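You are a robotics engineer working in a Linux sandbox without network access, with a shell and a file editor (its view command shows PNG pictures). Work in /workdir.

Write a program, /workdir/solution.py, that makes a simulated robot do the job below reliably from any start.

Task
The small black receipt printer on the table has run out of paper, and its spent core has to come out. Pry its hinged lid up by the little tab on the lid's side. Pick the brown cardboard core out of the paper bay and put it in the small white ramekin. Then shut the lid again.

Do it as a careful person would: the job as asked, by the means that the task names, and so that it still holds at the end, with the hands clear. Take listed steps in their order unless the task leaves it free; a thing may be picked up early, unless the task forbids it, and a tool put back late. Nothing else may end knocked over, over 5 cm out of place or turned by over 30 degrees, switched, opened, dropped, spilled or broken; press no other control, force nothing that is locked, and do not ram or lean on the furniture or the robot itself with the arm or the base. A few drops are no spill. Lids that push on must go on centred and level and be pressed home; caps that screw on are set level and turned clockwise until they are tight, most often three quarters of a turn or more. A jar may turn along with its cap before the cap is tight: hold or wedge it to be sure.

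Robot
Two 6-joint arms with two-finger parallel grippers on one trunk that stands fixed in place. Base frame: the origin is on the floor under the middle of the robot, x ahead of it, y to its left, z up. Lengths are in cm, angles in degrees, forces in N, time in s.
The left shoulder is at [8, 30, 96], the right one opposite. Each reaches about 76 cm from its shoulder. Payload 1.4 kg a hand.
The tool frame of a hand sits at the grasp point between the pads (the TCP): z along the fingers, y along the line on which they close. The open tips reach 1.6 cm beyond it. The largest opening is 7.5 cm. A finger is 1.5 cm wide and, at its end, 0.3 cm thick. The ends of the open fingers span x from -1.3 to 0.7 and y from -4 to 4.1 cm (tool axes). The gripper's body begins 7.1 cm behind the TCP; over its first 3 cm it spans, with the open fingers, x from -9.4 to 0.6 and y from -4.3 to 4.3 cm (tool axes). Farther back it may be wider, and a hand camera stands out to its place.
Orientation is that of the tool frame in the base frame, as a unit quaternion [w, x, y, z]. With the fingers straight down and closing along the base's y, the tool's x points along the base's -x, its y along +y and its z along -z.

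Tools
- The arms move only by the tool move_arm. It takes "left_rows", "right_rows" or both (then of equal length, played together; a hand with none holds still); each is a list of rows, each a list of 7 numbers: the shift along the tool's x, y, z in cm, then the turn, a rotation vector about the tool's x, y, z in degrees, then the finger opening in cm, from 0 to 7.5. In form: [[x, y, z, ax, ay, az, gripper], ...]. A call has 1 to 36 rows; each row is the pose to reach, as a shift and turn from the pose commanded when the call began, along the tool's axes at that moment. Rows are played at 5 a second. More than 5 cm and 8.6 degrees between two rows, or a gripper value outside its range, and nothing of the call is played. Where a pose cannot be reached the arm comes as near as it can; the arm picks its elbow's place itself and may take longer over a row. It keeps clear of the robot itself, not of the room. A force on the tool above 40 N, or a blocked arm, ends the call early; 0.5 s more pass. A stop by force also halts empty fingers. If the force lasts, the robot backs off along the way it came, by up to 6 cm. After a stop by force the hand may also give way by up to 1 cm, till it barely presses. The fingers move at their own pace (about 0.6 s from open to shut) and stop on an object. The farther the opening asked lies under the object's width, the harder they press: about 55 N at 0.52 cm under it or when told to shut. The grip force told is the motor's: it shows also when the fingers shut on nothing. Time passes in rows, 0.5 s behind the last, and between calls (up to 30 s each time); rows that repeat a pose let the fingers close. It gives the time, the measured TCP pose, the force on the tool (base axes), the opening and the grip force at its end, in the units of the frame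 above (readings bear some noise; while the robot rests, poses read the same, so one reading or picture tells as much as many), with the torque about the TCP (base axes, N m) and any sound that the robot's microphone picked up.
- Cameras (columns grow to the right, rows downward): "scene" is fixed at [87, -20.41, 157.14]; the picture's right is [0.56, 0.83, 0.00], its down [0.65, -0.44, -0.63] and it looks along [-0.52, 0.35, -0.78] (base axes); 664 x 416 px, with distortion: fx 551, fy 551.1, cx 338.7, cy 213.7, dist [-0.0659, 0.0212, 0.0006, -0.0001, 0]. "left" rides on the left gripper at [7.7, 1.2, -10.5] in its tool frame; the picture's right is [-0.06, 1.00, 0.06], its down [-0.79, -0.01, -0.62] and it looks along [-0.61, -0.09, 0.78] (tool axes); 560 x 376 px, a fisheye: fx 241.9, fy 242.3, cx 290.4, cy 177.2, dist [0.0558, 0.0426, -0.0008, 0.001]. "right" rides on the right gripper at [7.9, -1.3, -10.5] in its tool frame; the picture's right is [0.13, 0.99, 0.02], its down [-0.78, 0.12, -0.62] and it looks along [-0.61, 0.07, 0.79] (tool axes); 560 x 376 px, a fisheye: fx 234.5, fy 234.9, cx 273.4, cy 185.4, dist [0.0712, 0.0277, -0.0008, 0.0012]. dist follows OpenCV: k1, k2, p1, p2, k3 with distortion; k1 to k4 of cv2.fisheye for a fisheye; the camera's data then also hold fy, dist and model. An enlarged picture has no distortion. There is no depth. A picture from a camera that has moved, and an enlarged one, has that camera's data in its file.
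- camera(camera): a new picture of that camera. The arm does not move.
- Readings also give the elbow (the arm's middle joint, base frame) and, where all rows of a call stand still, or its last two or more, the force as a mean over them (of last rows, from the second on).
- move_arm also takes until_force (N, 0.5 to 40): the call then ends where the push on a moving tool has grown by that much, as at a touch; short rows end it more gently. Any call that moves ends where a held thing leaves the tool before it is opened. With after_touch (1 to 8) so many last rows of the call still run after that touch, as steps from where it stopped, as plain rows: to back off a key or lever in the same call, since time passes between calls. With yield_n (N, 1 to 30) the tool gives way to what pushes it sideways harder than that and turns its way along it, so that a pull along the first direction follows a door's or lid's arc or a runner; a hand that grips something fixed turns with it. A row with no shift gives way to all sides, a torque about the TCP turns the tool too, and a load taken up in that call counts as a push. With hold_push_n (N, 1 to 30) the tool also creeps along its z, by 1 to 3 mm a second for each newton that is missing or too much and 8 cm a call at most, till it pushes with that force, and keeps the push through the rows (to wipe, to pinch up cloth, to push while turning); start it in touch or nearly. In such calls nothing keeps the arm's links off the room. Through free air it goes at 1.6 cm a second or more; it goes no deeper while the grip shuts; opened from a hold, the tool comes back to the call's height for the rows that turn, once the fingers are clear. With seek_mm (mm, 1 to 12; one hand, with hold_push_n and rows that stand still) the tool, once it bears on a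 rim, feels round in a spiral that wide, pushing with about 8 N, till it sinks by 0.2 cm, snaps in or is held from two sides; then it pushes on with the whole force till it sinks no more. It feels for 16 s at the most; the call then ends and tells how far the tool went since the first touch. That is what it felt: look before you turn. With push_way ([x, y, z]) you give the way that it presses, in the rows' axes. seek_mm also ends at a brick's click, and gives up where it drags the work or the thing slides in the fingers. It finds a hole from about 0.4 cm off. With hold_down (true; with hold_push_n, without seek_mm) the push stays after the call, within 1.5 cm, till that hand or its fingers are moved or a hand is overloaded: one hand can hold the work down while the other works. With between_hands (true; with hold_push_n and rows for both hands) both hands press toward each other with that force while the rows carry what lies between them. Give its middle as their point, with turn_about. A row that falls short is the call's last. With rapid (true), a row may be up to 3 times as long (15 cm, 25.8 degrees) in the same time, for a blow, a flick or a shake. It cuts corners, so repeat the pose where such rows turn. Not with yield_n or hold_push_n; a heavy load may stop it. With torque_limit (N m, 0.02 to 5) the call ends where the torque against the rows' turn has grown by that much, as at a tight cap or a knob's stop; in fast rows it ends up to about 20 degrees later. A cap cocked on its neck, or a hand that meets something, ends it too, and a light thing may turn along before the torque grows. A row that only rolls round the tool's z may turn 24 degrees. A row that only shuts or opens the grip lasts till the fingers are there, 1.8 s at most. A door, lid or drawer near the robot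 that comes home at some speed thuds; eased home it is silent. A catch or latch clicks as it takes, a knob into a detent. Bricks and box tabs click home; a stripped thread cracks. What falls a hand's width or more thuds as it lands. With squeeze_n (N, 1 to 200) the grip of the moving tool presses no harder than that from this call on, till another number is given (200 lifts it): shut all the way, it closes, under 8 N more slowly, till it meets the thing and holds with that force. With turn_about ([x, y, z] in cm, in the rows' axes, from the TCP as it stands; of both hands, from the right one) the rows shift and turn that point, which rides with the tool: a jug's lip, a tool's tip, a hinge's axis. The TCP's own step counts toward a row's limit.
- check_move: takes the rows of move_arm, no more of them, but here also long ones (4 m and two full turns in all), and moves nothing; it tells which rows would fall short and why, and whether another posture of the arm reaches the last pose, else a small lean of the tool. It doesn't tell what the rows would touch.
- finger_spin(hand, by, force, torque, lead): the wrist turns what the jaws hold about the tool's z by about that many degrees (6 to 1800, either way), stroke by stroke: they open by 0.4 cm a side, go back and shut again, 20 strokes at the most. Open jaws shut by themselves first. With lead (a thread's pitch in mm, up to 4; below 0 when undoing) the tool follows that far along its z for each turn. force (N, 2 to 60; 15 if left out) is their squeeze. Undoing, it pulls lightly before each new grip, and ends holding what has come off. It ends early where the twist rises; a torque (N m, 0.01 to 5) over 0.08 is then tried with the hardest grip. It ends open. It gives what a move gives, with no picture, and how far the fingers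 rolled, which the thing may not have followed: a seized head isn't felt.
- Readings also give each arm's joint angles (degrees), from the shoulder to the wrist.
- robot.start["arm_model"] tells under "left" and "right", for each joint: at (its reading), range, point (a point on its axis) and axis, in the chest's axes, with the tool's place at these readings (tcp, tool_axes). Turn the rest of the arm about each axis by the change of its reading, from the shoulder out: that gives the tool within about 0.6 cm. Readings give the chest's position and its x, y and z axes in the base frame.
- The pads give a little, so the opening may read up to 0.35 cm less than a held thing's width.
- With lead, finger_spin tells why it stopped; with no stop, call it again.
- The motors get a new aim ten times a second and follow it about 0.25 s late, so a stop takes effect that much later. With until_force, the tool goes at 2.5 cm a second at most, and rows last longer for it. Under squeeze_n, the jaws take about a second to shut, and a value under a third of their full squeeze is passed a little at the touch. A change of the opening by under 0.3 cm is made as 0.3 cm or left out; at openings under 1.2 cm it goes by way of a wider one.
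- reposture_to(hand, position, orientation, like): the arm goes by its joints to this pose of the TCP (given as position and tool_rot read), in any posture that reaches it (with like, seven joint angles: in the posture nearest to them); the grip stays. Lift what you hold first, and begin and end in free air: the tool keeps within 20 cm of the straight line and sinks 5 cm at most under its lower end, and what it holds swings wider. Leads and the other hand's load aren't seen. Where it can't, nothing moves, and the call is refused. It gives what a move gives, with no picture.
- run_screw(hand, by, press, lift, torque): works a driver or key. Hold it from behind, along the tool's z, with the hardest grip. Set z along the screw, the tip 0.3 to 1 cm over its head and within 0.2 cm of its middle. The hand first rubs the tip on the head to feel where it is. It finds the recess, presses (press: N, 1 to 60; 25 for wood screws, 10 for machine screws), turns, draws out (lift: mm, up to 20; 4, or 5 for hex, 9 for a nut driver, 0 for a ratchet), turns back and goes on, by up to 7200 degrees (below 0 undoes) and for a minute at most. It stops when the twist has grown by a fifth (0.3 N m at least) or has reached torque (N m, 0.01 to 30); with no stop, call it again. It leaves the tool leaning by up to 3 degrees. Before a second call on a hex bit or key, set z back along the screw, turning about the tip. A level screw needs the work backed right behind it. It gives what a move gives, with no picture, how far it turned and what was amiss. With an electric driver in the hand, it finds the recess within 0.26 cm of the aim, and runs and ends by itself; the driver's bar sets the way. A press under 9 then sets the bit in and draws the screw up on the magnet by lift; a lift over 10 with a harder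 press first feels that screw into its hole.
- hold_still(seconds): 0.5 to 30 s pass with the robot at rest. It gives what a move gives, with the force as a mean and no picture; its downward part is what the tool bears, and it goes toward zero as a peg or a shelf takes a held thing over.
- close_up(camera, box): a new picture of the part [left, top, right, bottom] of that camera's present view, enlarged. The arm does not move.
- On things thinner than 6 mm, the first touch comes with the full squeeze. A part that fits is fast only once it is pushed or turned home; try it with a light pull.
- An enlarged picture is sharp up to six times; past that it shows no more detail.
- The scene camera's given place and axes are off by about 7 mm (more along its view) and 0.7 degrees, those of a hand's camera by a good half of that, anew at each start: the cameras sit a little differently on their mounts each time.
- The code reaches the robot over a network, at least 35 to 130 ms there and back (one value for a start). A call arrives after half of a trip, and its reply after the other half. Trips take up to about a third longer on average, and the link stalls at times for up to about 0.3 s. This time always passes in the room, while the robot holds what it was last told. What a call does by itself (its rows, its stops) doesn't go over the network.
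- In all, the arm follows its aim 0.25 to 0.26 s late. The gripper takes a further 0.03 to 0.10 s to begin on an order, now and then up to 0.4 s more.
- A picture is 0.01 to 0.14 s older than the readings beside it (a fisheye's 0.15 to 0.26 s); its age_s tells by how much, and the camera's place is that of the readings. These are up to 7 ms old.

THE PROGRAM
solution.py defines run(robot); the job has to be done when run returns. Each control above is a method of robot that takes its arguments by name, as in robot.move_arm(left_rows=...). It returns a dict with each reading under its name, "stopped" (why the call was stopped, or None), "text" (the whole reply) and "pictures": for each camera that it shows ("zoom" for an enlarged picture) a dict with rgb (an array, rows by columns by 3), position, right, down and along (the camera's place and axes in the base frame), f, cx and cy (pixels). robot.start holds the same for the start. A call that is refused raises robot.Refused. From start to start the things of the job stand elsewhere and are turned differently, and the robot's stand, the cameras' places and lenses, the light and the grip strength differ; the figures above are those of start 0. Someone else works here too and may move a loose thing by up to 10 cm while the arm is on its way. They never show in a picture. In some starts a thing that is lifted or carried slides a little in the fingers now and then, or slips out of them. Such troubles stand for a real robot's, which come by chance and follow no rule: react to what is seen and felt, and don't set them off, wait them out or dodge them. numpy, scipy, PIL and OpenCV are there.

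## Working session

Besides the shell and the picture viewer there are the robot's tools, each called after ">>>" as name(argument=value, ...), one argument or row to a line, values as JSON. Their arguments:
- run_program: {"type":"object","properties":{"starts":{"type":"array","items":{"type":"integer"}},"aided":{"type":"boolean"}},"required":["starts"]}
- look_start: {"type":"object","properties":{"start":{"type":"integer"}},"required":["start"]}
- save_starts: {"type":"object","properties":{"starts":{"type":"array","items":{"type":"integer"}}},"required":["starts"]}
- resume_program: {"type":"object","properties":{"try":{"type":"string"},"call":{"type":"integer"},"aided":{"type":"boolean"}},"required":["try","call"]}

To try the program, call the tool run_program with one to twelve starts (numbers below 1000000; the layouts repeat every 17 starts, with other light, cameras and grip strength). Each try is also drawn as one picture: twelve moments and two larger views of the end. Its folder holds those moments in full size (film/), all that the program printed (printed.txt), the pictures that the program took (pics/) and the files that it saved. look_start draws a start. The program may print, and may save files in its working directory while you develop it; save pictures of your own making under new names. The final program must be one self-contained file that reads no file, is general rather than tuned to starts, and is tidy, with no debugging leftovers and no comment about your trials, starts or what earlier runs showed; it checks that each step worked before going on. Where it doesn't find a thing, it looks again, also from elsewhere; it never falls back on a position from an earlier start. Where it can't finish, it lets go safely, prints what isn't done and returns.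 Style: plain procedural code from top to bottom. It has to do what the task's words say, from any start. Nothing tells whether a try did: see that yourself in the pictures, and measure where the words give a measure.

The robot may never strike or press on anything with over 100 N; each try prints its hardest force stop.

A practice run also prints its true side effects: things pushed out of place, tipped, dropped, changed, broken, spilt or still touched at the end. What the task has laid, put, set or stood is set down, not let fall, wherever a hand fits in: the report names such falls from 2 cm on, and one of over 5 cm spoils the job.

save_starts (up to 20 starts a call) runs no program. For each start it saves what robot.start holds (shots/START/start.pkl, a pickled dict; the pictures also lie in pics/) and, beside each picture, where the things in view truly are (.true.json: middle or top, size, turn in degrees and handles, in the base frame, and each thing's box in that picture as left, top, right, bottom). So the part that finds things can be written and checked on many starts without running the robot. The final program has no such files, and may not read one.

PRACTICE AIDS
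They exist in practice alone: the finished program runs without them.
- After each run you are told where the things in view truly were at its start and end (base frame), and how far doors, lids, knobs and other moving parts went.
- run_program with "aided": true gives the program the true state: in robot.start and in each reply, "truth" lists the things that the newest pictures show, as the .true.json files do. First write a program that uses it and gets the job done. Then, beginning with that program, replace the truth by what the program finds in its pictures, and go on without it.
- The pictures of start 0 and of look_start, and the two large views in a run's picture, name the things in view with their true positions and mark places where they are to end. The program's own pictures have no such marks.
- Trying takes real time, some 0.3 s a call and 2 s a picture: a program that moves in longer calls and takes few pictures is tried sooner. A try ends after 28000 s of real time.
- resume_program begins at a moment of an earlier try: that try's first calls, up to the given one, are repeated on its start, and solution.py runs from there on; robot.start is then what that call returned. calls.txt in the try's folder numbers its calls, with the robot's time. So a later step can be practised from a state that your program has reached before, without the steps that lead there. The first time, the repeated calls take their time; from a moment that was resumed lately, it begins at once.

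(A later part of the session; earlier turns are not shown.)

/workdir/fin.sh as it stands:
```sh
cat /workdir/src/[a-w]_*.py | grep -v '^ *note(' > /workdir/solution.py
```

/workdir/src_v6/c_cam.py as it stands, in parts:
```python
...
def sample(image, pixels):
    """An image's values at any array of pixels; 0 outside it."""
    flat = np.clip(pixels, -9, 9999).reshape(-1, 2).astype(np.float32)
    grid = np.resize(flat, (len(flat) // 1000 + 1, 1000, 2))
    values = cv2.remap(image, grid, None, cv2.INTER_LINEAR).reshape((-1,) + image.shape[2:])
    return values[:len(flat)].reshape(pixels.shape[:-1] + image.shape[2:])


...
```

```bash
cd /workdir && sed -n 850,1270p solution.py
```

```text
        views += [look_at(world, arm, on_printer(world, [-3, 0, 13]), *vantage) for arm in world["arms"]]
        if relocate(world, views, np.linspace(0, LID_STOP, 9)) and world["ramekin"]["state"] is not None:
            return
    raise GiveUp("the printer or the ramekin is not to be seen")


def core_states(world, middle, elevations):
    """States of the core in all headings, with its middle over a point of the surface that it rests on."""
    length, radius = world["core"]["size"]
    axes = [UP] + [aim([heading, -elevation, 0])[:, 2] for elevation in elevations
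                   for heading in range(0, 360 if elevation else 180, 15)]
    return [(*middle - length / 2 * axis * [1, 1, 0] + radius * norm(axis[:2]) * UP, *length * axis, radius)
            for axis in axes]


def locate_core(world, views, everywhere):
    """Look for the core standing in the bay or in the ramekin, or else any way up anywhere. True if it is found."""
    core, ramekin = world["core"], world["ramekin"]["state"][:3] + FLOOR * UP
    bay, block = on_printer(world, [0, 3, BAY[0, 2]]), on_printer(world, [0, -6, BLOCKS[0, 1, 2]])
    places = [(bay, 5, []), (ramekin, 2.5, [])]
    if everywhere:
        places += [(bay, 5, [0, 45, 68]), (ramekin, 2.5, [30, 50]), (block, 5, [0])]
        places += [(on_printer(world, [x, y, 0]), 12, [0]) for x, y in combine((-32, -8, 16), (-16, 8))]
    found = [(0.14 if everywhere else 0.24, None)]
    for middle, reach, elevations in places:
        state, = search(world, views, core, core_states(world, middle, elevations), grid(reach, 0.3 + reach / 30), 2.5)
        lean, rise, radius = 0.1 + 0.08 * norm(state[3:5]), 0.02 + 0.06 * state[5], 0.003 if everywhere else 0.1
        score, state = fit(world, views, core, [state], [1, 1, 0.05, lean, lean, rise, radius])
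        found.append((score - 0.008 * reach, state))
    core["state"] = max(found, key=first)[1]
    return core["state"] is not None


def find_core(world, target):
    """Look down at a point, from more and more places till the core is seen."""
    views = []
    for vantage in FROM_ABOVE:
        views += [look_at(world, arm, target, *vantage) for arm in world["arms"]]
        relocate(world, views)
        if locate_core(world, views, len(views) > 2):
            return
    raise GiveUp("the core is not to be seen")


def newly_doubted(thing):
    """Doubt a thing's place. False if that was doubted before, and a closer look has found it there all the same."""
    doubted, thing["doubted"] = thing.get("doubted", np.inf), thing["state"][:3].copy()
    return norm(doubted - thing["doubted"]) > 0.7


def has_moved(world, arms, thing):
    """A quick look from some hands whether a thing has left its place."""
    shifts = grid(10, 0.5)
    scores = contrast(world, [look(world, arm) for arm in arms], thing, 2, shifts)
    return scores[norm(shifts) < 1.2].max() < max(0.1, 0.85 * scores.max()) and newly_doubted(thing)


def core_offset(world, arm):
    """How far off its known place, across the line of sight, a hand now sees the core. None if it seems gone."""
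    view, core = look(world, arm), world["core"]
    shifts = grid(2, 0.1) @ aim_along(core["state"][:3] + core["state"][3:6] - view["pose"][0]).T
    scores = contrast(world, [view], core, 1.5, shifts) - 0.02 * norm(shifts)
    if scores.max() > 0.1:
        return shifts[scores.argmax()]
    return None if newly_doubted(core) else np.zeros(3)


# ---------------------------------------------------------------- opening the lid

HOOK = np.array([0.5, 3.78, 1.45])       # the corner of an open finger that goes under the tab
TIPS = np.array([0.3, 0.0, 1.6])         # the fingertips of a nearly shut hand
GRIP = np.array([-0.2, 0.0, 0.95])       # where the core's axis passes between the pads
NARROW = 1.5                             # finger opening for pressing
AROUND = 4.0                             # finger opening round the core
CARRY = 13                               # height of the carried core above the table
HARDEST = 26                             # N, for prying and pressing


def pressing_ways(arm, point):
    """Tool rotations for leaning on a point from above, with their costs."""
    ways = combine(range(-45, 46, 15), range(25, 86, 10), range(-90, 91, 45))
    return aim(ways + [bearing(point - arm["points"][0]), 0, 0]), (((ways - [0, 75, 0]) / [90, 40, 200]) ** 2).sum(1)


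def plan_prying(world):
    """Postures of the left hand beside and under the tab, and of the right hand above and on the front block.

    When the catch gives, the strained arm springs up; in the posture chosen, it does not spring against the lid's side.
    """
    left, right = world["arms"]
    origin, axes = printer_frame(world["printer"]["state"])
    ways = combine(range(-35, 86, 5), range(0, 26, 5), [-90])
    rotations = axes @ aim(ways)
    under = origin + [(np.interp(heading, [-35, 0], [-6.9, -6.3]), np.interp(heading, [-35, 35], [-2.2, -0.3]), 9.9)
                      for heading in ways[:, 0]] @ axes.T
    angles = solve(left, under - rotations @ HOOK, rotations)[0]
    p, r = chain(left, angles + strain(left, angles, HOOK, HARDEST / 2 * UP))[:2]
    costs = (((ways - [45, 0, -90]) / 40) ** 2).sum(1) + ((p + r @ HOOK - under) @ axes[:, 0]) ** 2
    stages = [stage(on_printer(world, [-10, -2.5, 9.9]), HOOK, WIDE), stage(under, HOOK, WIDE, lift=HARDEST)]
    prying, = best_plan([plan(world, left, rotations, costs, stages)], "reach the tab")
    left["sweep"] = prying[1] + np.linspace(0, strain(left, prying[1], HOOK, HARDEST * UP), 5)
    plans = []
    for x, cost in ((-3, 0), (-1.5, 0.7), (0.5, 2)):
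        spot = on_printer(world, [x, -6.2, BLOCKS[0, 1, 2] + 0.7])
        stages = [stage(spot + 4 * UP, TIPS, NARROW), stage(spot, TIPS, NARROW, 15),
                  stage(spot, TIPS, NARROW, 40, -HARDEST)]
        rotations, costs = pressing_ways(right, spot)
        plans.append(plan(world, right, rotations, costs + cost, stages))
    left["sweep"] = []
    holding, = best_plan(plans, "hold the printer down")
    return prying, holding


def force_catch(world, inward):
    """Hold the printer down with the right hand and lift the tab with the left, harder and harder, till it gives."""
    left, right = world["arms"]
    holder_rest, hold = right["read"], min(utmost(right, posture(right), TIPS), HARDEST)
    push(world, right, holder_rest, TIPS, -4 * UP)
    step_aside(world, left, 0.9 * UP)
    rest, level, held = left["read"], tool_point(left, HOOK)[2], False
    for force in range(2, HARDEST + 1, 2):
        if not held and tool_point(right, TIPS)[2] > level - 1:
            push(world, right, holder_rest, TIPS, -hold * UP)
        if tool_point(right, TIPS)[2] < level - 1 or tool_point(left, HOOK)[2] > level + 3:
            break
        held = push(world, left, rest, HOOK, force * UP + inward)
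        world["catch"] = force
    drive(world, left, [left["read"] if tool_point(left, HOOK)[2] > level + 3 else rest], pace=2)
    step_aside(world, left, -5 * inward)
    drive(world, right, [holder_rest], pace=2)


def pry_lid(world):
    """Free the lid from its catch."""
    left, right = world["arms"]
    prying, holding = plan_prying(world)
    if not (travel(world, left, prying[0], WIDE) and travel(world, right, holding[0], NARROW)):
        return
    if has_moved(world, world["arms"], world["printer"]):
        return
    if settle(world, left, prying[1]) and settle(world, right, holding[1]):
        force_catch(world, printer_frame(world["printer"]["state"])[1][:, 0])
    else:
        go(world, left, prying[0], pace=1)
    go(world, right, holding[0])


def plan_swinging(world):
    """Postures of the left hand beside and under the tab, along the lid's arc and away from it."""
    yaw, lid = world["printer"]["state"][3:]
    ways = combine(range(20, 111, 5), range(-20, 21, 10), (-90, -75))
    path = [(-9.5, 9.8, lid), (-6.4, 9.8, lid), *[(-6.4, 10.9, a) for a in np.linspace(lid, 91, 6)], (-10, 8, 91)]
    stages = [stage(on_printer(world, [x, -0.5, z], angle), HOOK, WIDE, angle) for x, z, angle in path]
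    costs = (((ways - [50, 0, -90]) / [40, 25, 40]) ** 2).sum(1)
    return best_plan([plan(world, world["left"], aim(ways + [yaw, 0, 0]), costs, stages, 25)], "swing the lid up")[0]


def swing_lid(world):
    """Bring the freed lid upright by its tab."""
    arm, postures = world["left"], plan_swinging(world)
    if travel(world, arm, postures[0], WIDE) and not has_moved(world, [world["right"]], world["printer"]):
        go(world, arm, postures[2:] if settle(world, arm, postures[1]) else postures[0], pace=1)


def clear_hands(world):
    for arm in world["arms"]:
        park(world, arm)


def open_lid(world):
    for attempt in range(8):
        lid = world["printer"]["state"][4]
        if lid > 84 - attempt:
            return
        if lid < 10:
            pry_lid(world)
        else:
            swing_lid(world)
        clear_hands(world)
        inspect(world)
    raise GiveUp("the lid does not come up")


# ---------------------------------------------------------------- moving the core

def ways_round(axis, slant, skew=0):
    """Tool rotations all round the core's axis, with the fingers at a slant to it and closing across it, or askew."""
    rounds = turn(combine([0], [0], range(0, 360, 8))) @ turn([skew, 0, 0]) @ aim([0, 90 - slant, 0])
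    return aim_along(axis) @ rounds


def descent(world, arm, points, high, above):
    """Stages that bring the grip down to a point.

    Higher up the arm reaches less far, so they curve toward it, but in the bay they keep off the walls.
    """
    back = unit((arm["points"][0] - points) * [1, 1, 0])
    origin, axes = printer_frame(world["printer"]["state"])
    way = (np.array([points + rise * UP + rise ** 2 / 40 * back for rise in (high, above, 0)]) - origin) @ axes
    if box_distance(way[-1], *BAY).max() < 0:
        way = np.clip(way, np.minimum(BAY[0] + 2.7, way[-1]), np.maximum(BAY[1] - 2.7, way[-1]))
    return [stage(point, GRIP, AROUND) for point in origin + way @ axes.T]


def plan_setting(world, arm, slant, grip_height):
    """Postures high above, just above and in the ramekin. The core is to stand, or else to lean on the rim."""
    length, radius = world["core"]["size"]
    floor = world["ramekin"]["state"][:3] + FLOOR * UP
    best = HOPELESS, None
    for elevation, cost in ((90, 0), (85, 1), (80, 2.5), (70, 4), (55, 5), (40, 6)):
        if cost < best[0]:
            axes = aim(combine(range(0, 360, 45) if elevation < 90 else [0], [-elevation], [0]))[:, :, 2]
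            rotations = np.concatenate([ways_round(unit(axis), slant) for axis in axes])
            feet = floor - length / 2 * axes * [1, 1, 0] + radius * norm(axes[0, :2]) * UP
            points = np.repeat(feet + grip_height * axes, len(rotations) // len(axes), 0)
            stages = descent(world, arm, points, CARRY - FLOOR, 5.5)
            best = min(best, plan(world, arm, rotations, cost, stages), key=first)
    return best


def core_balls(world, slant, grip_height):
    """Balls that cover the held core, in tool axes."""
    length, radius = world["core"]["size"]
    axis = UP @ aim([0, 90 - slant, 0])
    return [(*GRIP + (level - grip_height) * axis, radius, 0.5) for level in np.linspace(radius, length - radius, 6)]


def plan_taking(world):
    """The hand and the grip that do best both for taking the core and for setting it down, and the postures."""
    state, length = world["core"]["state"], world["core"]["size"][0]
    ends = [(state[:3], unit(state[3:6]))]
    slants, depths = (35, 40, 45, 28, 20, 10, 0, 42.5, 47.5, 50, 53), (2.8, 2.3, 1.8, 1.2)
    if state[5] < 0.8 * length:
        ends.append((state[:3] + state[3:6], -unit(state[3:6])))
        slants, depths = range(-105, 106, 15), (length / 2, 1.8)
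    high = max(world["printer"]["state"][2] + CARRY - state[2], 9)
    plans = [(HOPELESS,)]
    for skew, depth, slant, (foot, axis), arm in itertools.product((0, -20, 20), depths, slants, ends, world["arms"]):
        rotations, cost = ways_round(axis, slant, skew), abs(skew) / 10 + np.interp(depth, [1.2, 1.8, 2.8], [4, 1.2, 0])
        rotations = rotations[(rotations[:, 2, 2] < -0.6) & (np.abs(rotations[:, 2, 1]) < 0.4)]
        if len(rotations) and cost < plans[-1][0]:
            stages = descent(world, arm, foot + (length - depth) * axis, high, 8.5)
            cost, postures = plan(world, arm, rotations, cost, stages)
            if cost < plans[-1][0]:
                cost += plan_setting(world, arm, slant, length - depth)[0]
            if cost < plans[-1][0]:
                plans.append((cost, arm, slant, length - depth, postures))
    return best_plan(plans, "take the core")


def holds_core(world, arm):
    return arm["gap"] == 0 and world["reply"][arm["hand"] + "_finger_gap"] > 1.2


def release(world, arm, postures):
    """Lower the core through the postures of a descent till it rests, open the fingers and draw back."""
    high, above, below = postures
    go(world, arm, above, pace=1.5)
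    settle(world, arm, below)
    push(world, arm, arm["read"], GRIP, -0.7 * UP)
    drive(world, arm, [arm["read"]], gap=AROUND, dwell=3)
    arm["load"] = []
    go(world, arm, [above, high], pace=1.5)


def set_core_down(world, arm, slant, grip_height):
    """Carry the core to the ramekin, looking whether that is still there, and set it on its floor."""
    for _ in range(4):
        postures, = best_plan([plan_setting(world, arm, slant, grip_height)], "set the core down")
        arrived = travel(world, arm, postures[0], pace=2) and holds_core(world, arm) and settle(world, arm, postures[1])
        if not holds_core(world, arm):
            return
        if arrived and not has_moved(world, world["arms"], world["ramekin"]):
            release(world, arm, postures)
            return
        go(world, arm, postures[0], pace=2, dwell=1)
        views = [look(world, arm)]
        for vantage in FROM_SIDE[::-1]:
            views.append(look_at(world, other_arm(world, arm), world["ramekin"]["state"][:3] + 4 * UP, *vantage))
            if locate_ramekin(world, views):
                break
    raise GiveUp("the ramekin cannot be reached")


def carry_core(world):
    """Take the core and bring it to the ramekin. Returns where it is likely to be after that."""
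    core = world["core"]
    top = core["state"][:3] + core["state"][3:6]
    arm, slant, grip_height, postures = plan_taking(world)
    arrived = travel(world, arm, postures[0], AROUND) and settle(world, arm, postures[1])
    offset = core_offset(world, arm) if arrived else None
    if offset is not None:
        postures = arm["taken at"] = shifted(arm, postures, offset)
        if go(world, arm, postures[1], pace=1) and settle(world, arm, postures[2]):
            drive(world, arm, [arm["command"]], gap=0, dwell=6, squeeze_n=8)
    if not holds_core(world, arm):
        drive(world, arm, [arm["command"]], gap=AROUND, dwell=2)
        go(world, arm, postures[1::-1], pace=1.5)
        return top
    core["state"], arm["load"] = None, core_balls(world, slant, grip_height)
    go(world, arm, postures[1::-1], pace=1.5)
    if holds_core(world, arm):
        set_core_down(world, arm, slant, grip_height)
    arm["load"] = []
    return np.append(tool_point(arm, GRIP)[:2], top[2])


def core_in_ramekin(world):
    core, ramekin = world["core"]["state"], world["ramekin"]["state"]
    lowest = core[2] + min(core[5], 0)
    return norm(core[:2] + core[3:5] / 2 - ramekin[:2]) < ramekin[6] - 1 and lowest < ramekin[2] + ramekin[5] - 1


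def move_core(world):
    core = world["core"]
    find_core(world, on_printer(world, [0, 3, 10.5]))
    core["size"] = norm(core["state"][3:6]), core["state"][6]
    for _ in range(6):
        place = carry_core(world)
        clear_hands(world)
        find_core(world, place)
        if core_in_ramekin(world):
            return
    raise GiveUp("the core does not get into the ramekin")


# ---------------------------------------------------------------- shutting the lid

def plan_shutting(world):
    """Postures that hook the fingers over the lid's free edge, draw it down and end on top of it, and their arm."""
    lid = min(world["printer"]["state"][4] + 4, LID_STOP)
    ways = combine(range(-30, 31, 15), range(15, 71, 5), (-25, 0, 25))
    costs = (((ways - [0, 60, 0]) / [90, 25, 40]) ** 2).sum(1)
    plans = []
    for arm in world["arms"]:
        spot = [-2.5 * SIDE[arm["hand"]], -0.8, 11.9]
        arc = [on_printer(world, spot, angle) for angle in np.linspace(lid + 8, 0, 2 + int(lid / 18))]
        stages = [stage(arc[0] + 3.5 * UP, TIPS, NARROW)] + [stage(point, TIPS, NARROW, 0) for point in arc[:-1]]
        stages.append(stage(arc[-1], TIPS, NARROW, 0, -HARDEST))
        rotations = aim(ways + [bearing(arc[0] - arm["points"][0]), 0, 0])
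        plans.append((*plan(world, arm, rotations, costs, stages, 25), arm))
    return best_plan(plans, "shut the lid")


def press_lid(world, arm, hardest):
    """Lean on the lowered lid, harder and harder, till its catch clicks."""
    rest = arm["command"]
    for force in (4, *np.linspace(min(world["catch"] + 2, hardest - 6), hardest, 4)):
        pushed = push(world, arm, rest, TIPS, -force * UP)
        if world["clicked"] or not pushed or abs((tool_point(arm, TIPS) - on_printer(world, BLOCKS[2, 1]))[2]) > 2:
            break
    drive(world, arm, [rest], pace=2)


def shut_lid(world):
    world["clicked"] = False
    for attempt in range(6):
        postures, arm = plan_shutting(world)
        if travel(world, arm, postures[0], NARROW) and not has_moved(world, [other_arm(world, arm)], world["printer"]):
            if go(world, arm, postures[1:], pace=1):
                press_lid(world, arm, HARDEST + 2 * attempt)
            step_aside(world, arm, 5 * UP)
        clear_hands(world)
        inspect(world)
        if world["printer"]["state"][4] < (10 if world["clicked"] else 1.2 if attempt > 1 else -np.inf):
            return
    raise GiveUp("the lid does not stay shut")


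# ---------------------------------------------------------------- the job

def make_world(robot):
    """All that is known of the robot and the things.

    tint weighs the colours so that a thing stands out; glare is how much an edge of the opposite sense counts.
    """
    trunk = {"tilt": np.zeros(3)}
    left, right = (read_arm(robot.start, hand, trunk) for hand in HANDS)
    return {
        "robot": robot,
        "reply": robot.start,
        "trunk": trunk,
        "left": left,
        "right": right,
        "arms": [left, right],
        "catch": 12,                     # N, the force at which the lid's catch gives
        "clicked": False,
        "printer": {"state": None, "tint": (-0.33, -0.33, -0.33), "glare": 0.8},
        "ramekin": {"state": None, "tint": (0.33, 0.33, 0.33), "glare": 0.3, "taper": 0.9, "lip": 0.4,
                    "side points": 4},
        "core": {"state": None, "tint": (1.3, 0, -0.8), "glare": 0, "taper": 1, "lip": 0.48,
                 "side points": 16, "size": (7.7, 1.1)},
    }


def let_go(world):
    """Put the core back where it was taken, if a hand still holds it, and draw both hands clear."""
    for arm in world["arms"]:
        with contextlib.suppress(GiveUp, world["robot"].Refused):
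            if holds_core(world, arm):
                travel(world, arm, arm["taken at"][0], pace=2)
                release(world, arm, arm["taken at"])
            if world["printer"]["state"] is not None:
                park(world, arm)


def run(robot):
    world = make_world(robot)
    steps = [(find_things, "find the printer and the ramekin"), (open_lid, "open the lid"),
             (move_core, "put the core in the ramekin"), (shut_lid, "shut the lid")]
    for number, (step, _) in enumerate(steps):
        try:
            step(world)
        except (GiveUp, robot.Refused) as trouble:
            let_go(world)
            print(f"Stopped: {trouble}. Not done: " + ", ".join(words for _, words in steps[number:]) + ".")
            return
    print("Done: the core is in the ramekin and the lid is shut.")
```

```bash
cd /workdir && python3 - <<'E'
import re
p='src/c_cam.py'
s=open(p).read()
s=s.replace("    grid = np.resize(flat,","    sheet = np.resize(flat,").replace("cv2.remap(image, grid, None","cv2.remap(image, sheet, None")
open(p,'w').write(s)
E
sh fin.sh && python3 -c "import ast;ast.parse(open('solution.py').read())" && grep -n "sheet" solution.py; grep -n "note\|truth\|open(" solution.py; wc -l solution.py; cp -r src src_v7; cp solution.py solution_v7.py
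```

```text
255:    sheet = np.resize(flat, (len(flat) // 1000 + 1, 1000, 2))
256:    values = cv2.remap(image, sheet, None, cv2.INTER_LINEAR).reshape((-1,) + image.shape[2:])
1267 solution.py
```

>>> run_program(
  starts=[714,715,716,717,718,719,720,721,722,723,724,725],
)

```text
start 714: the program ran to its end; ended at 260 s after 128 calls; force stops 0; side effects: none; picture: runs/029_start714/film.png
truly, at the start (base frame, cm): receipt printer lid middle [63.5, 0.2, 85.7], turned to -0.0 degrees (shut 0.0, open 95.0); spent roll core middle [63.4, 0.1, 79.7], turned -140.0 degrees; ramekin middle [42.4, 5.0, 76.9], turned 175.0 degrees; napkin middle [25.1, 12.1, 74.7], its own corners [[23.4, 23.4, 74.7], [14.9, 16.6, 74.7], [27.1, 1.1, 74.7], [35.5, 7.9, 74.7]], 100% lying open; receipt printer feed button middle [54.0, -7.7, 81.6], slid to -0.0 (shut 0.0, open 0.2); receipt printer middle [61.1, -1.8, 80.6], turned -50.0 degrees; napkin middle [67.3, 42.7, 74.7], its own corners [[65.5, 54.0, 74.7], [57.1, 47.2, 74.7], [69.3, 31.7, 74.7], [77.7, 38.5, 74.7]], 100% lying open; fork middle [68.4, 44.0, 74.9], turned -138.0 degrees; table lantern middle [77.4, 18.4, 81.3], turned -140.0 degrees
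truly, at the end (base frame, cm): receipt printer lid middle [63.5, 0.2, 85.6], turned to -0.0 degrees (shut 0.0, open 95.0); spent roll core middle [42.0, 5.0, 79.2], turned -58.0 degrees; ramekin middle [42.4, 5.0, 76.9], turned 175.0 degrees; napkin middle [25.1, 12.1, 74.7], its own corners [[23.4, 23.4, 74.7], [14.9, 16.6, 74.7], [27.1, 1.1, 74.7], [35.5, 7.9, 74.7]], 100% lying open; receipt printer feed button middle [54.0, -7.8, 81.6], slid to -0.0 (shut 0.0, open 0.2)
truly, parts that move: receipt printer lid turns from 0 (shut) to 95 (open) degrees: -0 at the start, -0 to 91 on the way, -0 at the end; receipt printer feed button slides from 0 (shut) to 2 (open) mm: -0 at the start, -0 to -0 on the way, -0 at the end
Done: the core is in the ramekin and the lid is shut.

start 715: the program ran to its end; ended at 239 s after 119 calls; force stops 0; side effects: none; picture: runs/029_start715/film.png
truly, at the start (base frame, cm): receipt printer lid middle [57.3, -12.1, 85.3], turned to -0.0 degrees (shut 0.0, open 95.0); spent roll core middle [57.1, -12.1, 79.0], turned 177.0 degrees; ramekin middle [63.1, 1.8, 76.5], turned 20.0 degrees; napkin middle [37.2, 22.6, 74.3], its own corners [[43.6, 32.2, 74.3], [32.8, 32.9, 74.3], [31.2, 13.3, 74.3], [42.0, 12.5, 74.3]], 100% lying open; receipt printer feed button middle [44.9, -11.5, 81.3], slid to -0.0 (shut 0.0, open 0.2); receipt printer middle [54.1, -12.0, 80.2], turned -93.0 degrees; receipt printer plug middle [64.3, -27.4, 76.5], turned 175.0 degrees; receipt printer cord middle [62.2, -21.4, 76.0]; fork middle [66.4, -26.6, 74.6], turned -3.0 degrees; napkin middle [67.6, -26.3, 74.3], its own corners [[61.2, -35.8, 74.3], [72.0, -36.6, 74.3], [73.6, -16.9, 74.3], [62.8, -16.1, 74.3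]], 100% lying open
truly, at the end (base frame, cm): receipt printer lid middle [57.2, -12.1, 85.3], turned to -0.0 degrees (shut 0.0, open 95.0); spent roll core middle [63.7, 1.9, 78.5], turned -161.0 degrees; ramekin middle [63.1, 1.8, 76.5], turned 20.0 degrees; napkin middle [37.2, 22.6, 74.3], its own corners [[43.6, 32.2, 74.3], [32.8, 32.9, 74.3], [31.2, 13.3, 74.3], [42.0, 12.5, 74.3]], 100% lying open; receipt printer feed button middle [44.8, -11.5, 81.3], slid to -0.0 (shut 0.0, open 0.2); receipt printer middle [54.1, -12.0, 80.2], turned -93.0 degrees; receipt printer plug middle [64.3, -27.4, 76.5], turned 175.0 degrees; receipt printer cord middle [62.3, -21.3, 76.0]; fork middle [66.4, -26.6, 74.6], turned -3.0 degrees
truly, parts that move: receipt printer lid turns from 0 (shut) to 95 (open) degrees: -0 at the start, -0 to 94.2 on the way, -0 at the end; receipt printer feed button slides from 0 (shut) to 2 (open) mm: -0 at the start, -0 to -0 on the way, -0 at the end
Done: the core is in the ramekin and the lid is shut.

start 716: the program ran to its end; ended at 238 s after 120 calls; force stops 0; side effects: none; picture: runs/029_start716/film.png
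truly, at the start (base frame, cm): receipt printer lid middle [61.2, -15.8, 86.2], turned to -0.0 degrees (shut 0.0, open 95.0); spent roll core middle [61.0, -15.8, 79.9], turned 177.0 degrees; ramekin middle [53.6, 7.2, 77.1], turned 140.0 degrees; napkin middle [41.0, 18.9, 75.2], its own corners [[47.3, 28.4, 75.2], [36.5, 29.2, 75.2], [35.0, 9.5, 75.2], [45.8, 8.8, 75.2]], 100% lying open; receipt printer feed button middle [48.8, -15.2, 82.1], slid to -0.0 (shut 0.0, open 0.2); receipt printer middle [58.0, -15.7, 81.1], turned -93.0 degrees; receipt printer cord middle [66.1, -25.0, 76.9]; receipt printer plug middle [68.3, -31.1, 77.4], turned 175.0 degrees; fork middle [70.3, -30.2, 75.4], turned -3.0 degrees; napkin middle [71.5, -29.9, 75.2], its own corners [[65.2, -39.5, 75.2], [76.0, -40.2, 75.2], [77.5, -20.6, 75.2], [66.7, -19.8, 75.2]], 100% lying open
truly, at the end (base frame, cm): receipt printer lid middle [61.2, -15.7, 86.2], turned to -0.0 degrees (shut 0.0, open 95.0); spent roll core middle [53.5, 6.8, 79.3], turned -162.0 degrees; ramekin middle [53.6, 7.2, 77.1], turned 140.0 degrees; receipt printer feed button middle [48.8, -15.2, 82.1], slid to -0.0 (shut 0.0, open 0.2); napkin middle [41.0, 18.9, 75.2], its own corners [[47.3, 28.4, 75.2], [36.5, 29.2, 75.2], [35.0, 9.5, 75.2], [45.8, 8.8, 75.2]], 100% lying open; receipt printer middle [58.0, -15.7, 81.1], turned -93.0 degrees; receipt printer cord middle [66.2, -25.0, 76.9]; receipt printer plug middle [68.3, -31.1, 77.4], turned 175.0 degrees
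truly, parts that move: receipt printer lid turns from 0 (shut) to 95 (open) degrees: -0 at the start, -0 to 93 on the way, -0 at the end; receipt printer feed button slides from 0 (shut) to 2 (open) mm: -0 at the start, -0 to -0 on the way, -0 at the end
Done: the core is in the ramekin and the lid is shut.

start 717: the program ran to its end; ended at 250 s after 124 calls; force stops 0; side effects: none; picture: runs/029_start717/film.png
truly, at the start (base frame, cm): receipt printer lid middle [59.0, -14.0, 85.1], turned to -0.0 degrees (shut 0.0, open 95.0); ramekin middle [60.3, 8.8, 76.3], turned -178.0 degrees; receipt printer plug middle [54.9, -30.4, 76.3], turned 136.0 degrees; receipt printer cord middle [57.0, -24.3, 75.8]; fork middle [57.0, -31.0, 74.4], turned -42.0 degrees; napkin middle [58.1, -31.5, 74.1], its own corners [[47.1, -34.9, 74.1], [55.1, -42.3, 74.1], [68.7, -28.0, 74.1], [60.8, -20.6, 74.1]], 100% lying open; receipt printer middle [56.6, -11.9, 80.0], turned -132.0 degrees; receipt printer feed button middle [49.7, -5.7, 81.1], slid to -0.0 (shut 0.0, open 0.2); napkin middle [65.1, 25.6, 74.1], its own corners [[76.1, 29.1, 74.1], [68.2, 36.4, 74.1], [54.5, 22.1, 74.1], [62.5, 14.8, 74.1]], 100% lying open; table lantern middle [79.0, -25.2, 80.8], turned 138.0 degrees
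truly, at the end (base frame, cm): receipt printer lid middle [59.0, -14.0, 85.1], turned to -0.0 degrees (shut 0.0, open 95.0); spent roll core middle [60.0, 8.4, 78.8], turned 120.0 degrees; ramekin middle [60.3, 8.8, 76.3], turned -178.0 degrees; receipt printer plug middle [54.9, -30.4, 76.3], turned 136.0 degrees; receipt printer cord middle [57.0, -24.3, 75.8]; fork middle [57.0, -31.0, 74.4], turned -42.0 degrees; napkin middle [58.1, -31.5, 74.1], its own corners [[47.1, -34.9, 74.1], [55.1, -42.3, 74.1], [68.7, -28.0, 74.1], [60.8, -20.6, 74.1]], 100% lying open; receipt printer feed button middle [49.7, -5.7, 81.1], slid to -0.0 (shut 0.0, open 0.2); receipt printer middle [56.6, -11.9, 80.0], turned -132.0 degrees; napkin middle [65.1, 25.6, 74.1], its own corners [[76.1, 29.1, 74.1], [68.2, 36.4, 74.1], [54.5, 22.1, 74.1], [62.5, 14.8, 74.1]], 100% lying open
truly, parts that move: receipt printer lid turns from 0 (shut) to 95 (open) degrees: -0 at the start, -0 to 90.5 on the way, -0 at the end; receipt printer feed button slides from 0 (shut) to 2 (open) mm: -0 at the start, -0 to -0 on the way, -0 at the end
Done: the core is in the ramekin and the lid is shut.

start 718: the program ran to its end; ended at 275 s after 129 calls; force stops 0; side effects: none; picture: runs/029_start718/film.png
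truly, at the start (base frame, cm): receipt printer lid middle [63.5, -12.3, 85.1], turned to -0.0 degrees (shut 0.0, open 95.0); ramekin middle [49.2, -0.7, 76.1], turned 41.0 degrees; napkin middle [40.6, 20.6, 74.1], its own corners [[46.2, 30.6, 74.1], [35.3, 30.5, 74.1], [35.4, 10.7, 74.1], [46.2, 10.9, 74.1]], 100% lying open; receipt printer feed button middle [51.1, -12.8, 81.0], slid to -0.0 (shut 0.0, open 0.2); receipt printer middle [60.3, -12.5, 80.0], turned -88.0 degrees; receipt printer cord middle [69.2, -21.2, 75.8]; receipt printer plug middle [71.8, -27.0, 76.3], turned 180.0 degrees; fork middle [73.8, -26.0, 74.4], turned 2.0 degrees; napkin middle [75.0, -25.6, 74.1], its own corners [[69.4, -35.7, 74.1], [80.2, -35.5, 74.1], [80.2, -15.8, 74.1], [69.4, -15.9, 74.1]], 100% lying open
truly, at the end (base frame, cm): receipt printer lid middle [63.5, -12.3, 85.1], turned to -0.0 degrees (shut 0.0, open 95.0); spent roll core middle [48.6, -1.3, 78.4], turned -159.0 degrees; ramekin middle [49.2, -0.7, 76.1], turned 41.0 degrees; napkin middle [40.6, 20.6, 74.1], its own corners [[46.2, 30.6, 74.1], [35.3, 30.5, 74.1], [35.4, 10.7, 74.1], [46.2, 10.9, 74.1]], 100% lying open; receipt printer feed button middle [51.1, -12.8, 81.0], slid to -0.0 (shut 0.0, open 0.2); receipt printer middle [60.3, -12.5, 80.0], turned -88.0 degrees
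truly, parts that move: receipt printer lid turns from 0 (shut) to 95 (open) degrees: -0 at the start, -0 to 94 on the way, -0 at the end; receipt printer feed button slides from 0 (shut) to 2 (open) mm: -0 at the start, -0 to -0 on the way, -0 at the end
Done: the core is in the ramekin and the lid is shut.

start 719: the program ran to its end; ended at 246 s after 122 calls; force stops 0; side effects: none; picture: runs/029_start719/film.png
truly, at the start (base frame, cm): receipt printer lid middle [62.7, -1.0, 85.8], turned to -0.0 degrees (shut 0.0, open 95.0); spent roll core middle [62.5, -1.0, 79.5], turned -176.0 degrees; ramekin middle [62.3, 15.2, 77.0], turned 64.0 degrees; napkin middle [38.2, 30.8, 74.9], its own corners [[43.3, 41.1, 74.9], [32.5, 40.4, 74.9], [33.5, 20.7, 74.9], [44.3, 21.4, 74.9]], 100% lying open; receipt printer feed button middle [50.3, -2.0, 81.8], slid to -0.0 (shut 0.0, open 0.2); receipt printer middle [59.5, -1.3, 80.7], turned -86.0 degrees; receipt printer plug middle [71.7, -15.3, 77.0], turned -178.0 degrees; receipt printer cord middle [68.8, -9.5, 76.6]; fork middle [73.6, -14.2, 75.1], turned 5.0 degrees; napkin middle [74.8, -13.7, 74.9], its own corners [[69.7, -24.0, 74.9], [80.5, -23.4, 74.9], [79.5, -3.6, 74.9], [68.7, -4.3, 74.8]], 100% lying open
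truly, at the end (base frame, cm): receipt printer lid middle [62.7, -1.0, 85.8], turned to -0.0 degrees (shut 0.0, open 95.0); spent roll core middle [61.4, 15.5, 79.0], turned 168.0 degrees; ramekin middle [62.3, 15.2, 77.0], turned 64.0 degrees; napkin middle [38.2, 30.8, 74.9], its own corners [[43.3, 41.1, 74.9], [32.5, 40.4, 74.9], [33.5, 20.7, 74.9], [44.3, 21.4, 74.9]], 100% lying open; receipt printer feed button middle [50.3, -2.0, 81.8], slid to -0.0 (shut 0.0, open 0.2); receipt printer middle [59.5, -1.3, 80.7], turned -85.0 degrees
truly, parts that move: receipt printer lid turns from 0 (shut) to 95 (open) degrees: -0 at the start, -0 to 93.3 on the way, -0 at the end; receipt printer feed button slides from 0 (shut) to 2 (open) mm: -0 at the start, -0 to -0 on the way, -0 at the end
Done: the core is in the ramekin and the lid is shut.

start 720: the program ran to its end; ended at 239 s after 120 calls; force stops 0; side effects: none; picture: runs/029_start720/film.png
truly, at the start (base frame, cm): receipt printer lid middle [60.4, -13.1, 86.2], turned to -0.0 degrees (shut 0.0, open 95.0); spent roll core middle [60.2, -13.1, 80.4], turned 176.0 degrees; ramekin middle [57.5, -0.4, 77.2], turned -11.0 degrees; napkin middle [40.9, 21.9, 75.2], its own corners [[47.4, 31.4, 75.2], [36.6, 32.3, 75.2], [34.7, 12.7, 75.2], [45.5, 11.7, 75.2]], 100% lying open; receipt printer feed button middle [48.0, -12.3, 82.1], slid to -0.0 (shut 0.0, open 0.2); receipt printer middle [57.2, -12.9, 81.1], turned -94.0 degrees; receipt printer cord middle [65.2, -22.5, 76.9]; receipt printer plug middle [67.2, -28.6, 77.4], turned 174.0 degrees; fork middle [69.2, -27.8, 75.4], turned -4.0 degrees; napkin middle [70.4, -27.5, 75.2], its own corners [[63.9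, -36.9, 75.2], [74.7, -37.9, 75.2], [76.6, -18.2, 75.2], [65.8, -17.3, 75.2]], 100% lying open
truly, at the end (base frame, cm): receipt printer lid middle [60.3, -13.1, 86.2], turned to -0.0 degrees (shut 0.0, open 95.0); spent roll core middle [57.6, -0.8, 79.8], turned -152.0 degrees; ramekin middle [57.5, -0.4, 77.2], turned -11.0 degrees; napkin middle [40.9, 21.9, 75.2], its own corners [[47.4, 31.4, 75.2], [36.6, 32.3, 75.2], [34.7, 12.7, 75.2], [45.5, 11.7, 75.2]], 100% lying open; receipt printer feed button middle [48.0, -12.3, 82.1], slid to -0.0 (shut 0.0, open 0.2); receipt printer middle [57.2, -12.9, 81.1], turned -94.0 degrees; receipt printer plug middle [67.2, -28.6, 77.4], turned 173.0 degrees; receipt printer cord middle [65.3, -22.5, 76.9]
truly, parts that move: receipt printer lid turns from 0 (shut) to 95 (open) degrees: -0 at the start, -0 to 94.1 on the way, -0 at the end; receipt printer feed button slides from 0 (shut) to 2 (open) mm: -0 at the start, -0 to -0 on the way, -0 at the end
Done: the core is in the ramekin and the lid is shut.

start 721: the program ran to its end; ended at 251 s after 121 calls; force stops 0; side effects: none; picture: runs/029_start721/film.png
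truly, at the start (base frame, cm): receipt printer lid middle [58.8, -8.5, 85.4], turned to -0.0 degrees (shut 0.0, open 95.0); ramekin middle [64.4, 10.1, 76.3], turned 62.0 degrees; receipt printer plug middle [55.2, -25.1, 76.6], turned 138.0 degrees; fork middle [57.4, -25.6, 74.7], turned -40.0 degrees; napkin middle [58.5, -26.1, 74.4], its own corners [[47.6, -29.8, 74.4], [55.8, -37.0, 74.4], [69.0, -22.3, 74.4], [60.8, -15.1, 74.4]], 100% lying open; receipt printer cord middle [57.2, -18.9, 76.1]; napkin middle [63.7, 31.3, 74.4], its own corners [[74.6, 35.0, 74.4], [66.4, 42.1, 74.4], [53.3, 27.4, 74.4], [61.4, 20.3, 74.4]], 100% lying open; receipt printer middle [56.4, -6.5, 80.3], turned -130.0 degrees; receipt printer feed button middle [49.3, -0.6, 81.3], slid to -0.0 (shut 0.0, open 0.2); table lantern middle [79.1, -19.1, 81.1], turned 140.0 degrees; leather chair middle [32.4, -40.5, 50.1], turned -40.0 degrees
truly, at the end (base frame, cm): receipt printer lid middle [58.8, -8.4, 85.4], turned to -0.0 degrees (shut 0.0, open 95.0); spent roll core middle [63.9, 10.3, 78.7], turned 152.0 degrees; ramekin middle [64.4, 10.1, 76.3], turned 62.0 degrees; receipt printer plug middle [55.3, -25.0, 76.6], turned 138.0 degrees; fork middle [57.4, -25.6, 74.7], turned -40.0 degrees; receipt printer cord middle [57.2, -18.9, 76.1]; napkin middle [58.5, -26.1, 74.4], its own corners [[47.6, -29.8, 74.4], [55.8, -37.0, 74.4], [69.0, -22.3, 74.4], [60.8, -15.1, 74.4]], 100% lying open; napkin middle [63.7, 31.3, 74.4], its own corners [[74.6, 35.0, 74.4], [66.4, 42.1, 74.4], [53.3, 27.4, 74.4], [61.4, 20.3, 74.4]], 100% lying open; receipt printer feed button middle [49.1, -0.5, 81.3], slid to -0.0 (shut 0.0, open 0.2); receipt printer middle [56.3, -6.4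, 80.3], turned -130.0 degrees
truly, parts that move: receipt printer lid turns from 0 (shut) to 95 (open) degrees: -0 at the start, -0 to 90.5 on the way, -0 at the end; receipt printer feed button slides from 0 (shut) to 2 (open) mm: -0 at the start, -0 to -0 on the way, -0 at the end
Done: the core is in the ramekin and the lid is shut.

start 722: the program ran to its end; ended at 281 s after 130 calls; force stops 0; side effects: none; picture: runs/029_start722/film.png
truly, at the start (base frame, cm): receipt printer lid middle [59.3, -5.0, 86.3], turned to -0.0 degrees (shut 0.0, open 95.0); spent roll core middle [59.1, -5.1, 80.2], turned 174.0 degrees; ramekin middle [59.1, 10.6, 77.2], turned -44.0 degrees; napkin middle [40.7, 30.5, 75.3], its own corners [[47.5, 39.8, 75.3], [36.8, 41.0, 75.3], [34.3, 21.4, 75.3], [45.1, 20.2, 75.3]], 100% lying open; receipt printer feed button middle [46.9, -3.9, 82.2], slid to -0.0 (shut 0.0, open 0.2); receipt printer plug middle [65.7, -20.7, 77.5], turned 172.0 degrees; receipt printer middle [56.1, -4.8, 81.2], turned -96.0 degrees; receipt printer cord middle [63.8, -14.5, 77.0]; fork middle [67.7, -19.9, 75.5], turned -6.0 degrees; napkin middle [69.0, -19.7, 75.3], its own corners [[62.1, -28.9, 75.3], [72.9, -30.2, 75.3], [75.4, -10.6, 75.3], [64.6, -9.3, 75.3]], 100% lying open
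truly, at the end (base frame, cm): receipt printer lid middle [59.2, -5.0, 86.3], turned to -0.0 degrees (shut 0.0, open 95.0); spent roll core middle [58.6, 11.1, 79.7], turned 160.0 degrees; ramekin middle [59.1, 10.6, 77.2], turned -44.0 degrees; napkin middle [40.7, 30.5, 75.3], its own corners [[47.5, 39.8, 75.3], [36.8, 41.0, 75.3], [34.3, 21.4, 75.3], [45.1, 20.2, 75.3]], 100% lying open; receipt printer feed button middle [46.9, -3.9, 82.2], slid to -0.0 (shut 0.0, open 0.2); receipt printer middle [56.1, -4.8, 81.2], turned -95.0 degrees; receipt printer plug middle [65.7, -20.7, 77.5], turned 172.0 degrees; receipt printer cord middle [63.8, -14.5, 77.0]
truly, parts that move: receipt printer lid turns from 0 (shut) to 95 (open) degrees: -0 at the start, -0 to 94.6 on the way, -0 at the end; receipt printer feed button slides from 0 (shut) to 2 (open) mm: -0 at the start, -0 to -0 on the way, -0 at the end
Done: the core is in the ramekin and the lid is shut.

start 723: the program ran to its end; ended at 255 s after 121 calls; force stops 0; side effects: none; picture: runs/029_start723/film.png
truly, at the start (base frame, cm): receipt printer lid middle [60.9, -11.9, 85.0], turned to -0.0 degrees (shut 0.0, open 95.0); spent roll core middle [60.7, -12.0, 78.9], turned 176.0 degrees; ramekin middle [65.1, 9.5, 76.1], turned -1.0 degrees; napkin middle [41.1, 23.0, 74.1], its own corners [[47.6, 32.4, 74.1], [36.8, 33.3, 74.1], [35.0, 13.6, 74.1], [45.8, 12.8, 74.1]], 100% lying open; receipt printer feed button middle [48.5, -11.2, 81.0], slid to -0.0 (shut 0.0, open 0.2); receipt printer middle [57.7, -11.8, 79.9], turned -94.0 degrees; receipt printer cord middle [65.7, -21.3, 75.8]; receipt printer plug middle [67.8, -27.3, 76.2], turned 174.0 degrees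; fork middle [69.8, -26.5, 74.3], turned -3.0 degrees; napkin middle [71.1, -26.2, 74.1], its own corners [[64.6, -35.7, 74.1], [75.4, -36.6, 74.1], [77.2, -16.9, 74.1], [66.4, -16.0, 74.0]], 100% lying open
truly, at the end (base frame, cm): receipt printer lid middle [60.9, -11.9, 85.0], turned to -0.0 degrees (shut 0.0, open 95.0); spent roll core middle [66.1, 9.6, 78.3], turned 134.0 degrees; ramekin middle [65.1, 9.5, 76.1], turned -1.0 degrees; napkin middle [41.1, 23.0, 74.1], its own corners [[47.6, 32.4, 74.1], [36.8, 33.3, 74.1], [35.0, 13.6, 74.1], [45.8, 12.8, 74.1]], 100% lying open; receipt printer feed button middle [48.5, -11.2, 81.0], slid to -0.0 (shut 0.0, open 0.2); receipt printer middle [57.7, -11.8, 79.9], turned -94.0 degrees; receipt printer plug middle [67.8, -27.3, 76.2], turned 174.0 degrees; receipt printer cord middle [65.7, -21.3, 75.8]
truly, parts that move: receipt printer lid turns from 0 (shut) to 95 (open) degrees: -0 at the start, -0 to 92.6 on the way, -0 at the end; receipt printer feed button slides from 0 (shut) to 2 (open) mm: -0 at the start, -0 to -0 on the way, -0 at the end
Done: the core is in the ramekin and the lid is shut.

start 724: the program ran to its end; ended at 243 s after 117 calls; force stops 0; side effects: none; picture: runs/029_start724/film.png
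truly, at the start (base frame, cm): receipt printer lid middle [60.5, -5.5, 85.7], turned to -0.0 degrees (shut 0.0, open 95.0); spent roll core middle [60.4, -5.6, 79.5], turned 175.0 degrees; ramekin middle [64.1, 11.7, 76.8], turned 56.0 degrees; napkin middle [41.8, 29.9, 74.7], its own corners [[48.6, 39.2, 74.7], [37.8, 40.4, 74.7], [35.4, 20.8, 74.7], [46.2, 19.6, 74.7]], 100% lying open; receipt printer feed button middle [48.2, -4.5, 81.6], slid to -0.0 (shut 0.0, open 0.2); receipt printer middle [57.4, -5.3, 80.6], turned -95.0 degrees; receipt printer plug middle [67.0, -21.1, 76.9], turned 173.0 degrees; receipt printer cord middle [65.1, -15.0, 76.4]; fork middle [69.1, -20.4, 75.0], turned -5.0 degrees; napkin middle [70.3, -20.1, 74.7], its own corners [[63.5, -29.4, 74.7], [74.3, -30.6, 74.7], [76.7, -11.0, 74.7], [65.9, -9.8, 74.7]], 100% lying open
truly, at the end (base frame, cm): receipt printer lid middle [60.5, -5.5, 85.7], turned to -0.0 degrees (shut 0.0, open 95.0); spent roll core middle [63.8, 12.2, 78.9], turned 160.0 degrees; ramekin middle [64.1, 11.7, 76.8], turned 56.0 degrees; napkin middle [41.8, 29.9, 74.7], its own corners [[48.6, 39.2, 74.7], [37.8, 40.4, 74.7], [35.4, 20.8, 74.7], [46.2, 19.6, 74.7]], 100% lying open; receipt printer feed button middle [48.2, -4.5, 81.6], slid to -0.0 (shut 0.0, open 0.2); receipt printer middle [57.4, -5.3, 80.6], turned -95.0 degrees; receipt printer plug middle [67.0, -21.1, 76.9], turned 173.0 degrees
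truly, parts that move: receipt printer lid turns from 0 (shut) to 95 (open) degrees: -0 at the start, -0 to 93.5 on the way, -0 at the end; receipt printer feed button slides from 0 (shut) to 2 (open) mm: -0 at the start, -0 to -0 on the way, -0 at the end
Done: the core is in the ramekin and the lid is shut.

start 725: the program ran to its end; ended at 269 s after 129 calls; force stops 0; side effects: none; picture: runs/029_start725/film.png
truly, at the start (base frame, cm): receipt printer lid middle [64.1, 1.3, 86.5], turned to -0.0 degrees (shut 0.0, open 95.0); ramekin middle [48.2, 8.0, 77.5], turned -53.0 degrees; napkin middle [25.5, 11.9, 75.6], its own corners [[23.3, 23.2, 75.6], [15.1, 16.2, 75.6], [27.7, 1.0, 75.6], [36.0, 8.1, 75.6]], 100% lying open; receipt printer feed button middle [54.9, -7.0, 82.5], slid to -0.0 (shut 0.0, open 0.2); napkin middle [66.7, 43.8, 75.6], its own corners [[64.5, 55.1, 75.6], [56.3, 48.1, 75.6], [68.9, 32.9, 75.6], [77.2, 40.0, 75.6]], 100% lying open; receipt printer middle [61.8, -0.8, 81.4], turned -49.0 degrees; fork middle [67.7, 45.2, 75.8], turned -136.0 degrees; table lantern middle [77.5, 19.9, 82.2], turned -138.0 degrees
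truly, at the end (base frame, cm): receipt printer lid middle [64.1, 1.3, 86.5], turned to -0.0 degrees (shut 0.0, open 95.0); spent roll core middle [48.4, 7.9, 79.6], turned -139.0 degrees; ramekin middle [48.2, 8.0, 77.5], turned -53.0 degrees; napkin middle [25.5, 11.9, 75.6], its own corners [[23.3, 23.2, 75.6], [15.1, 16.2, 75.6], [27.7, 1.0, 75.6], [36.0, 8.1, 75.6]], 100% lying open; receipt printer feed button middle [54.9, -7.0, 82.5], slid to -0.0 (shut 0.0, open 0.2); receipt printer middle [61.8, -0.9, 81.4], turned -49.0 degrees
truly, parts that move: receipt printer lid turns from 0 (shut) to 95 (open) degrees: -0 at the start, -0 to 91.3 on the way, -0 at the end; receipt printer feed button slides from 0 (shut) to 2 (open) mm: -0 at the start, -0 to -0 on the way, -0 at the end
Done: the core is in the ramekin and the lid is shut.
```

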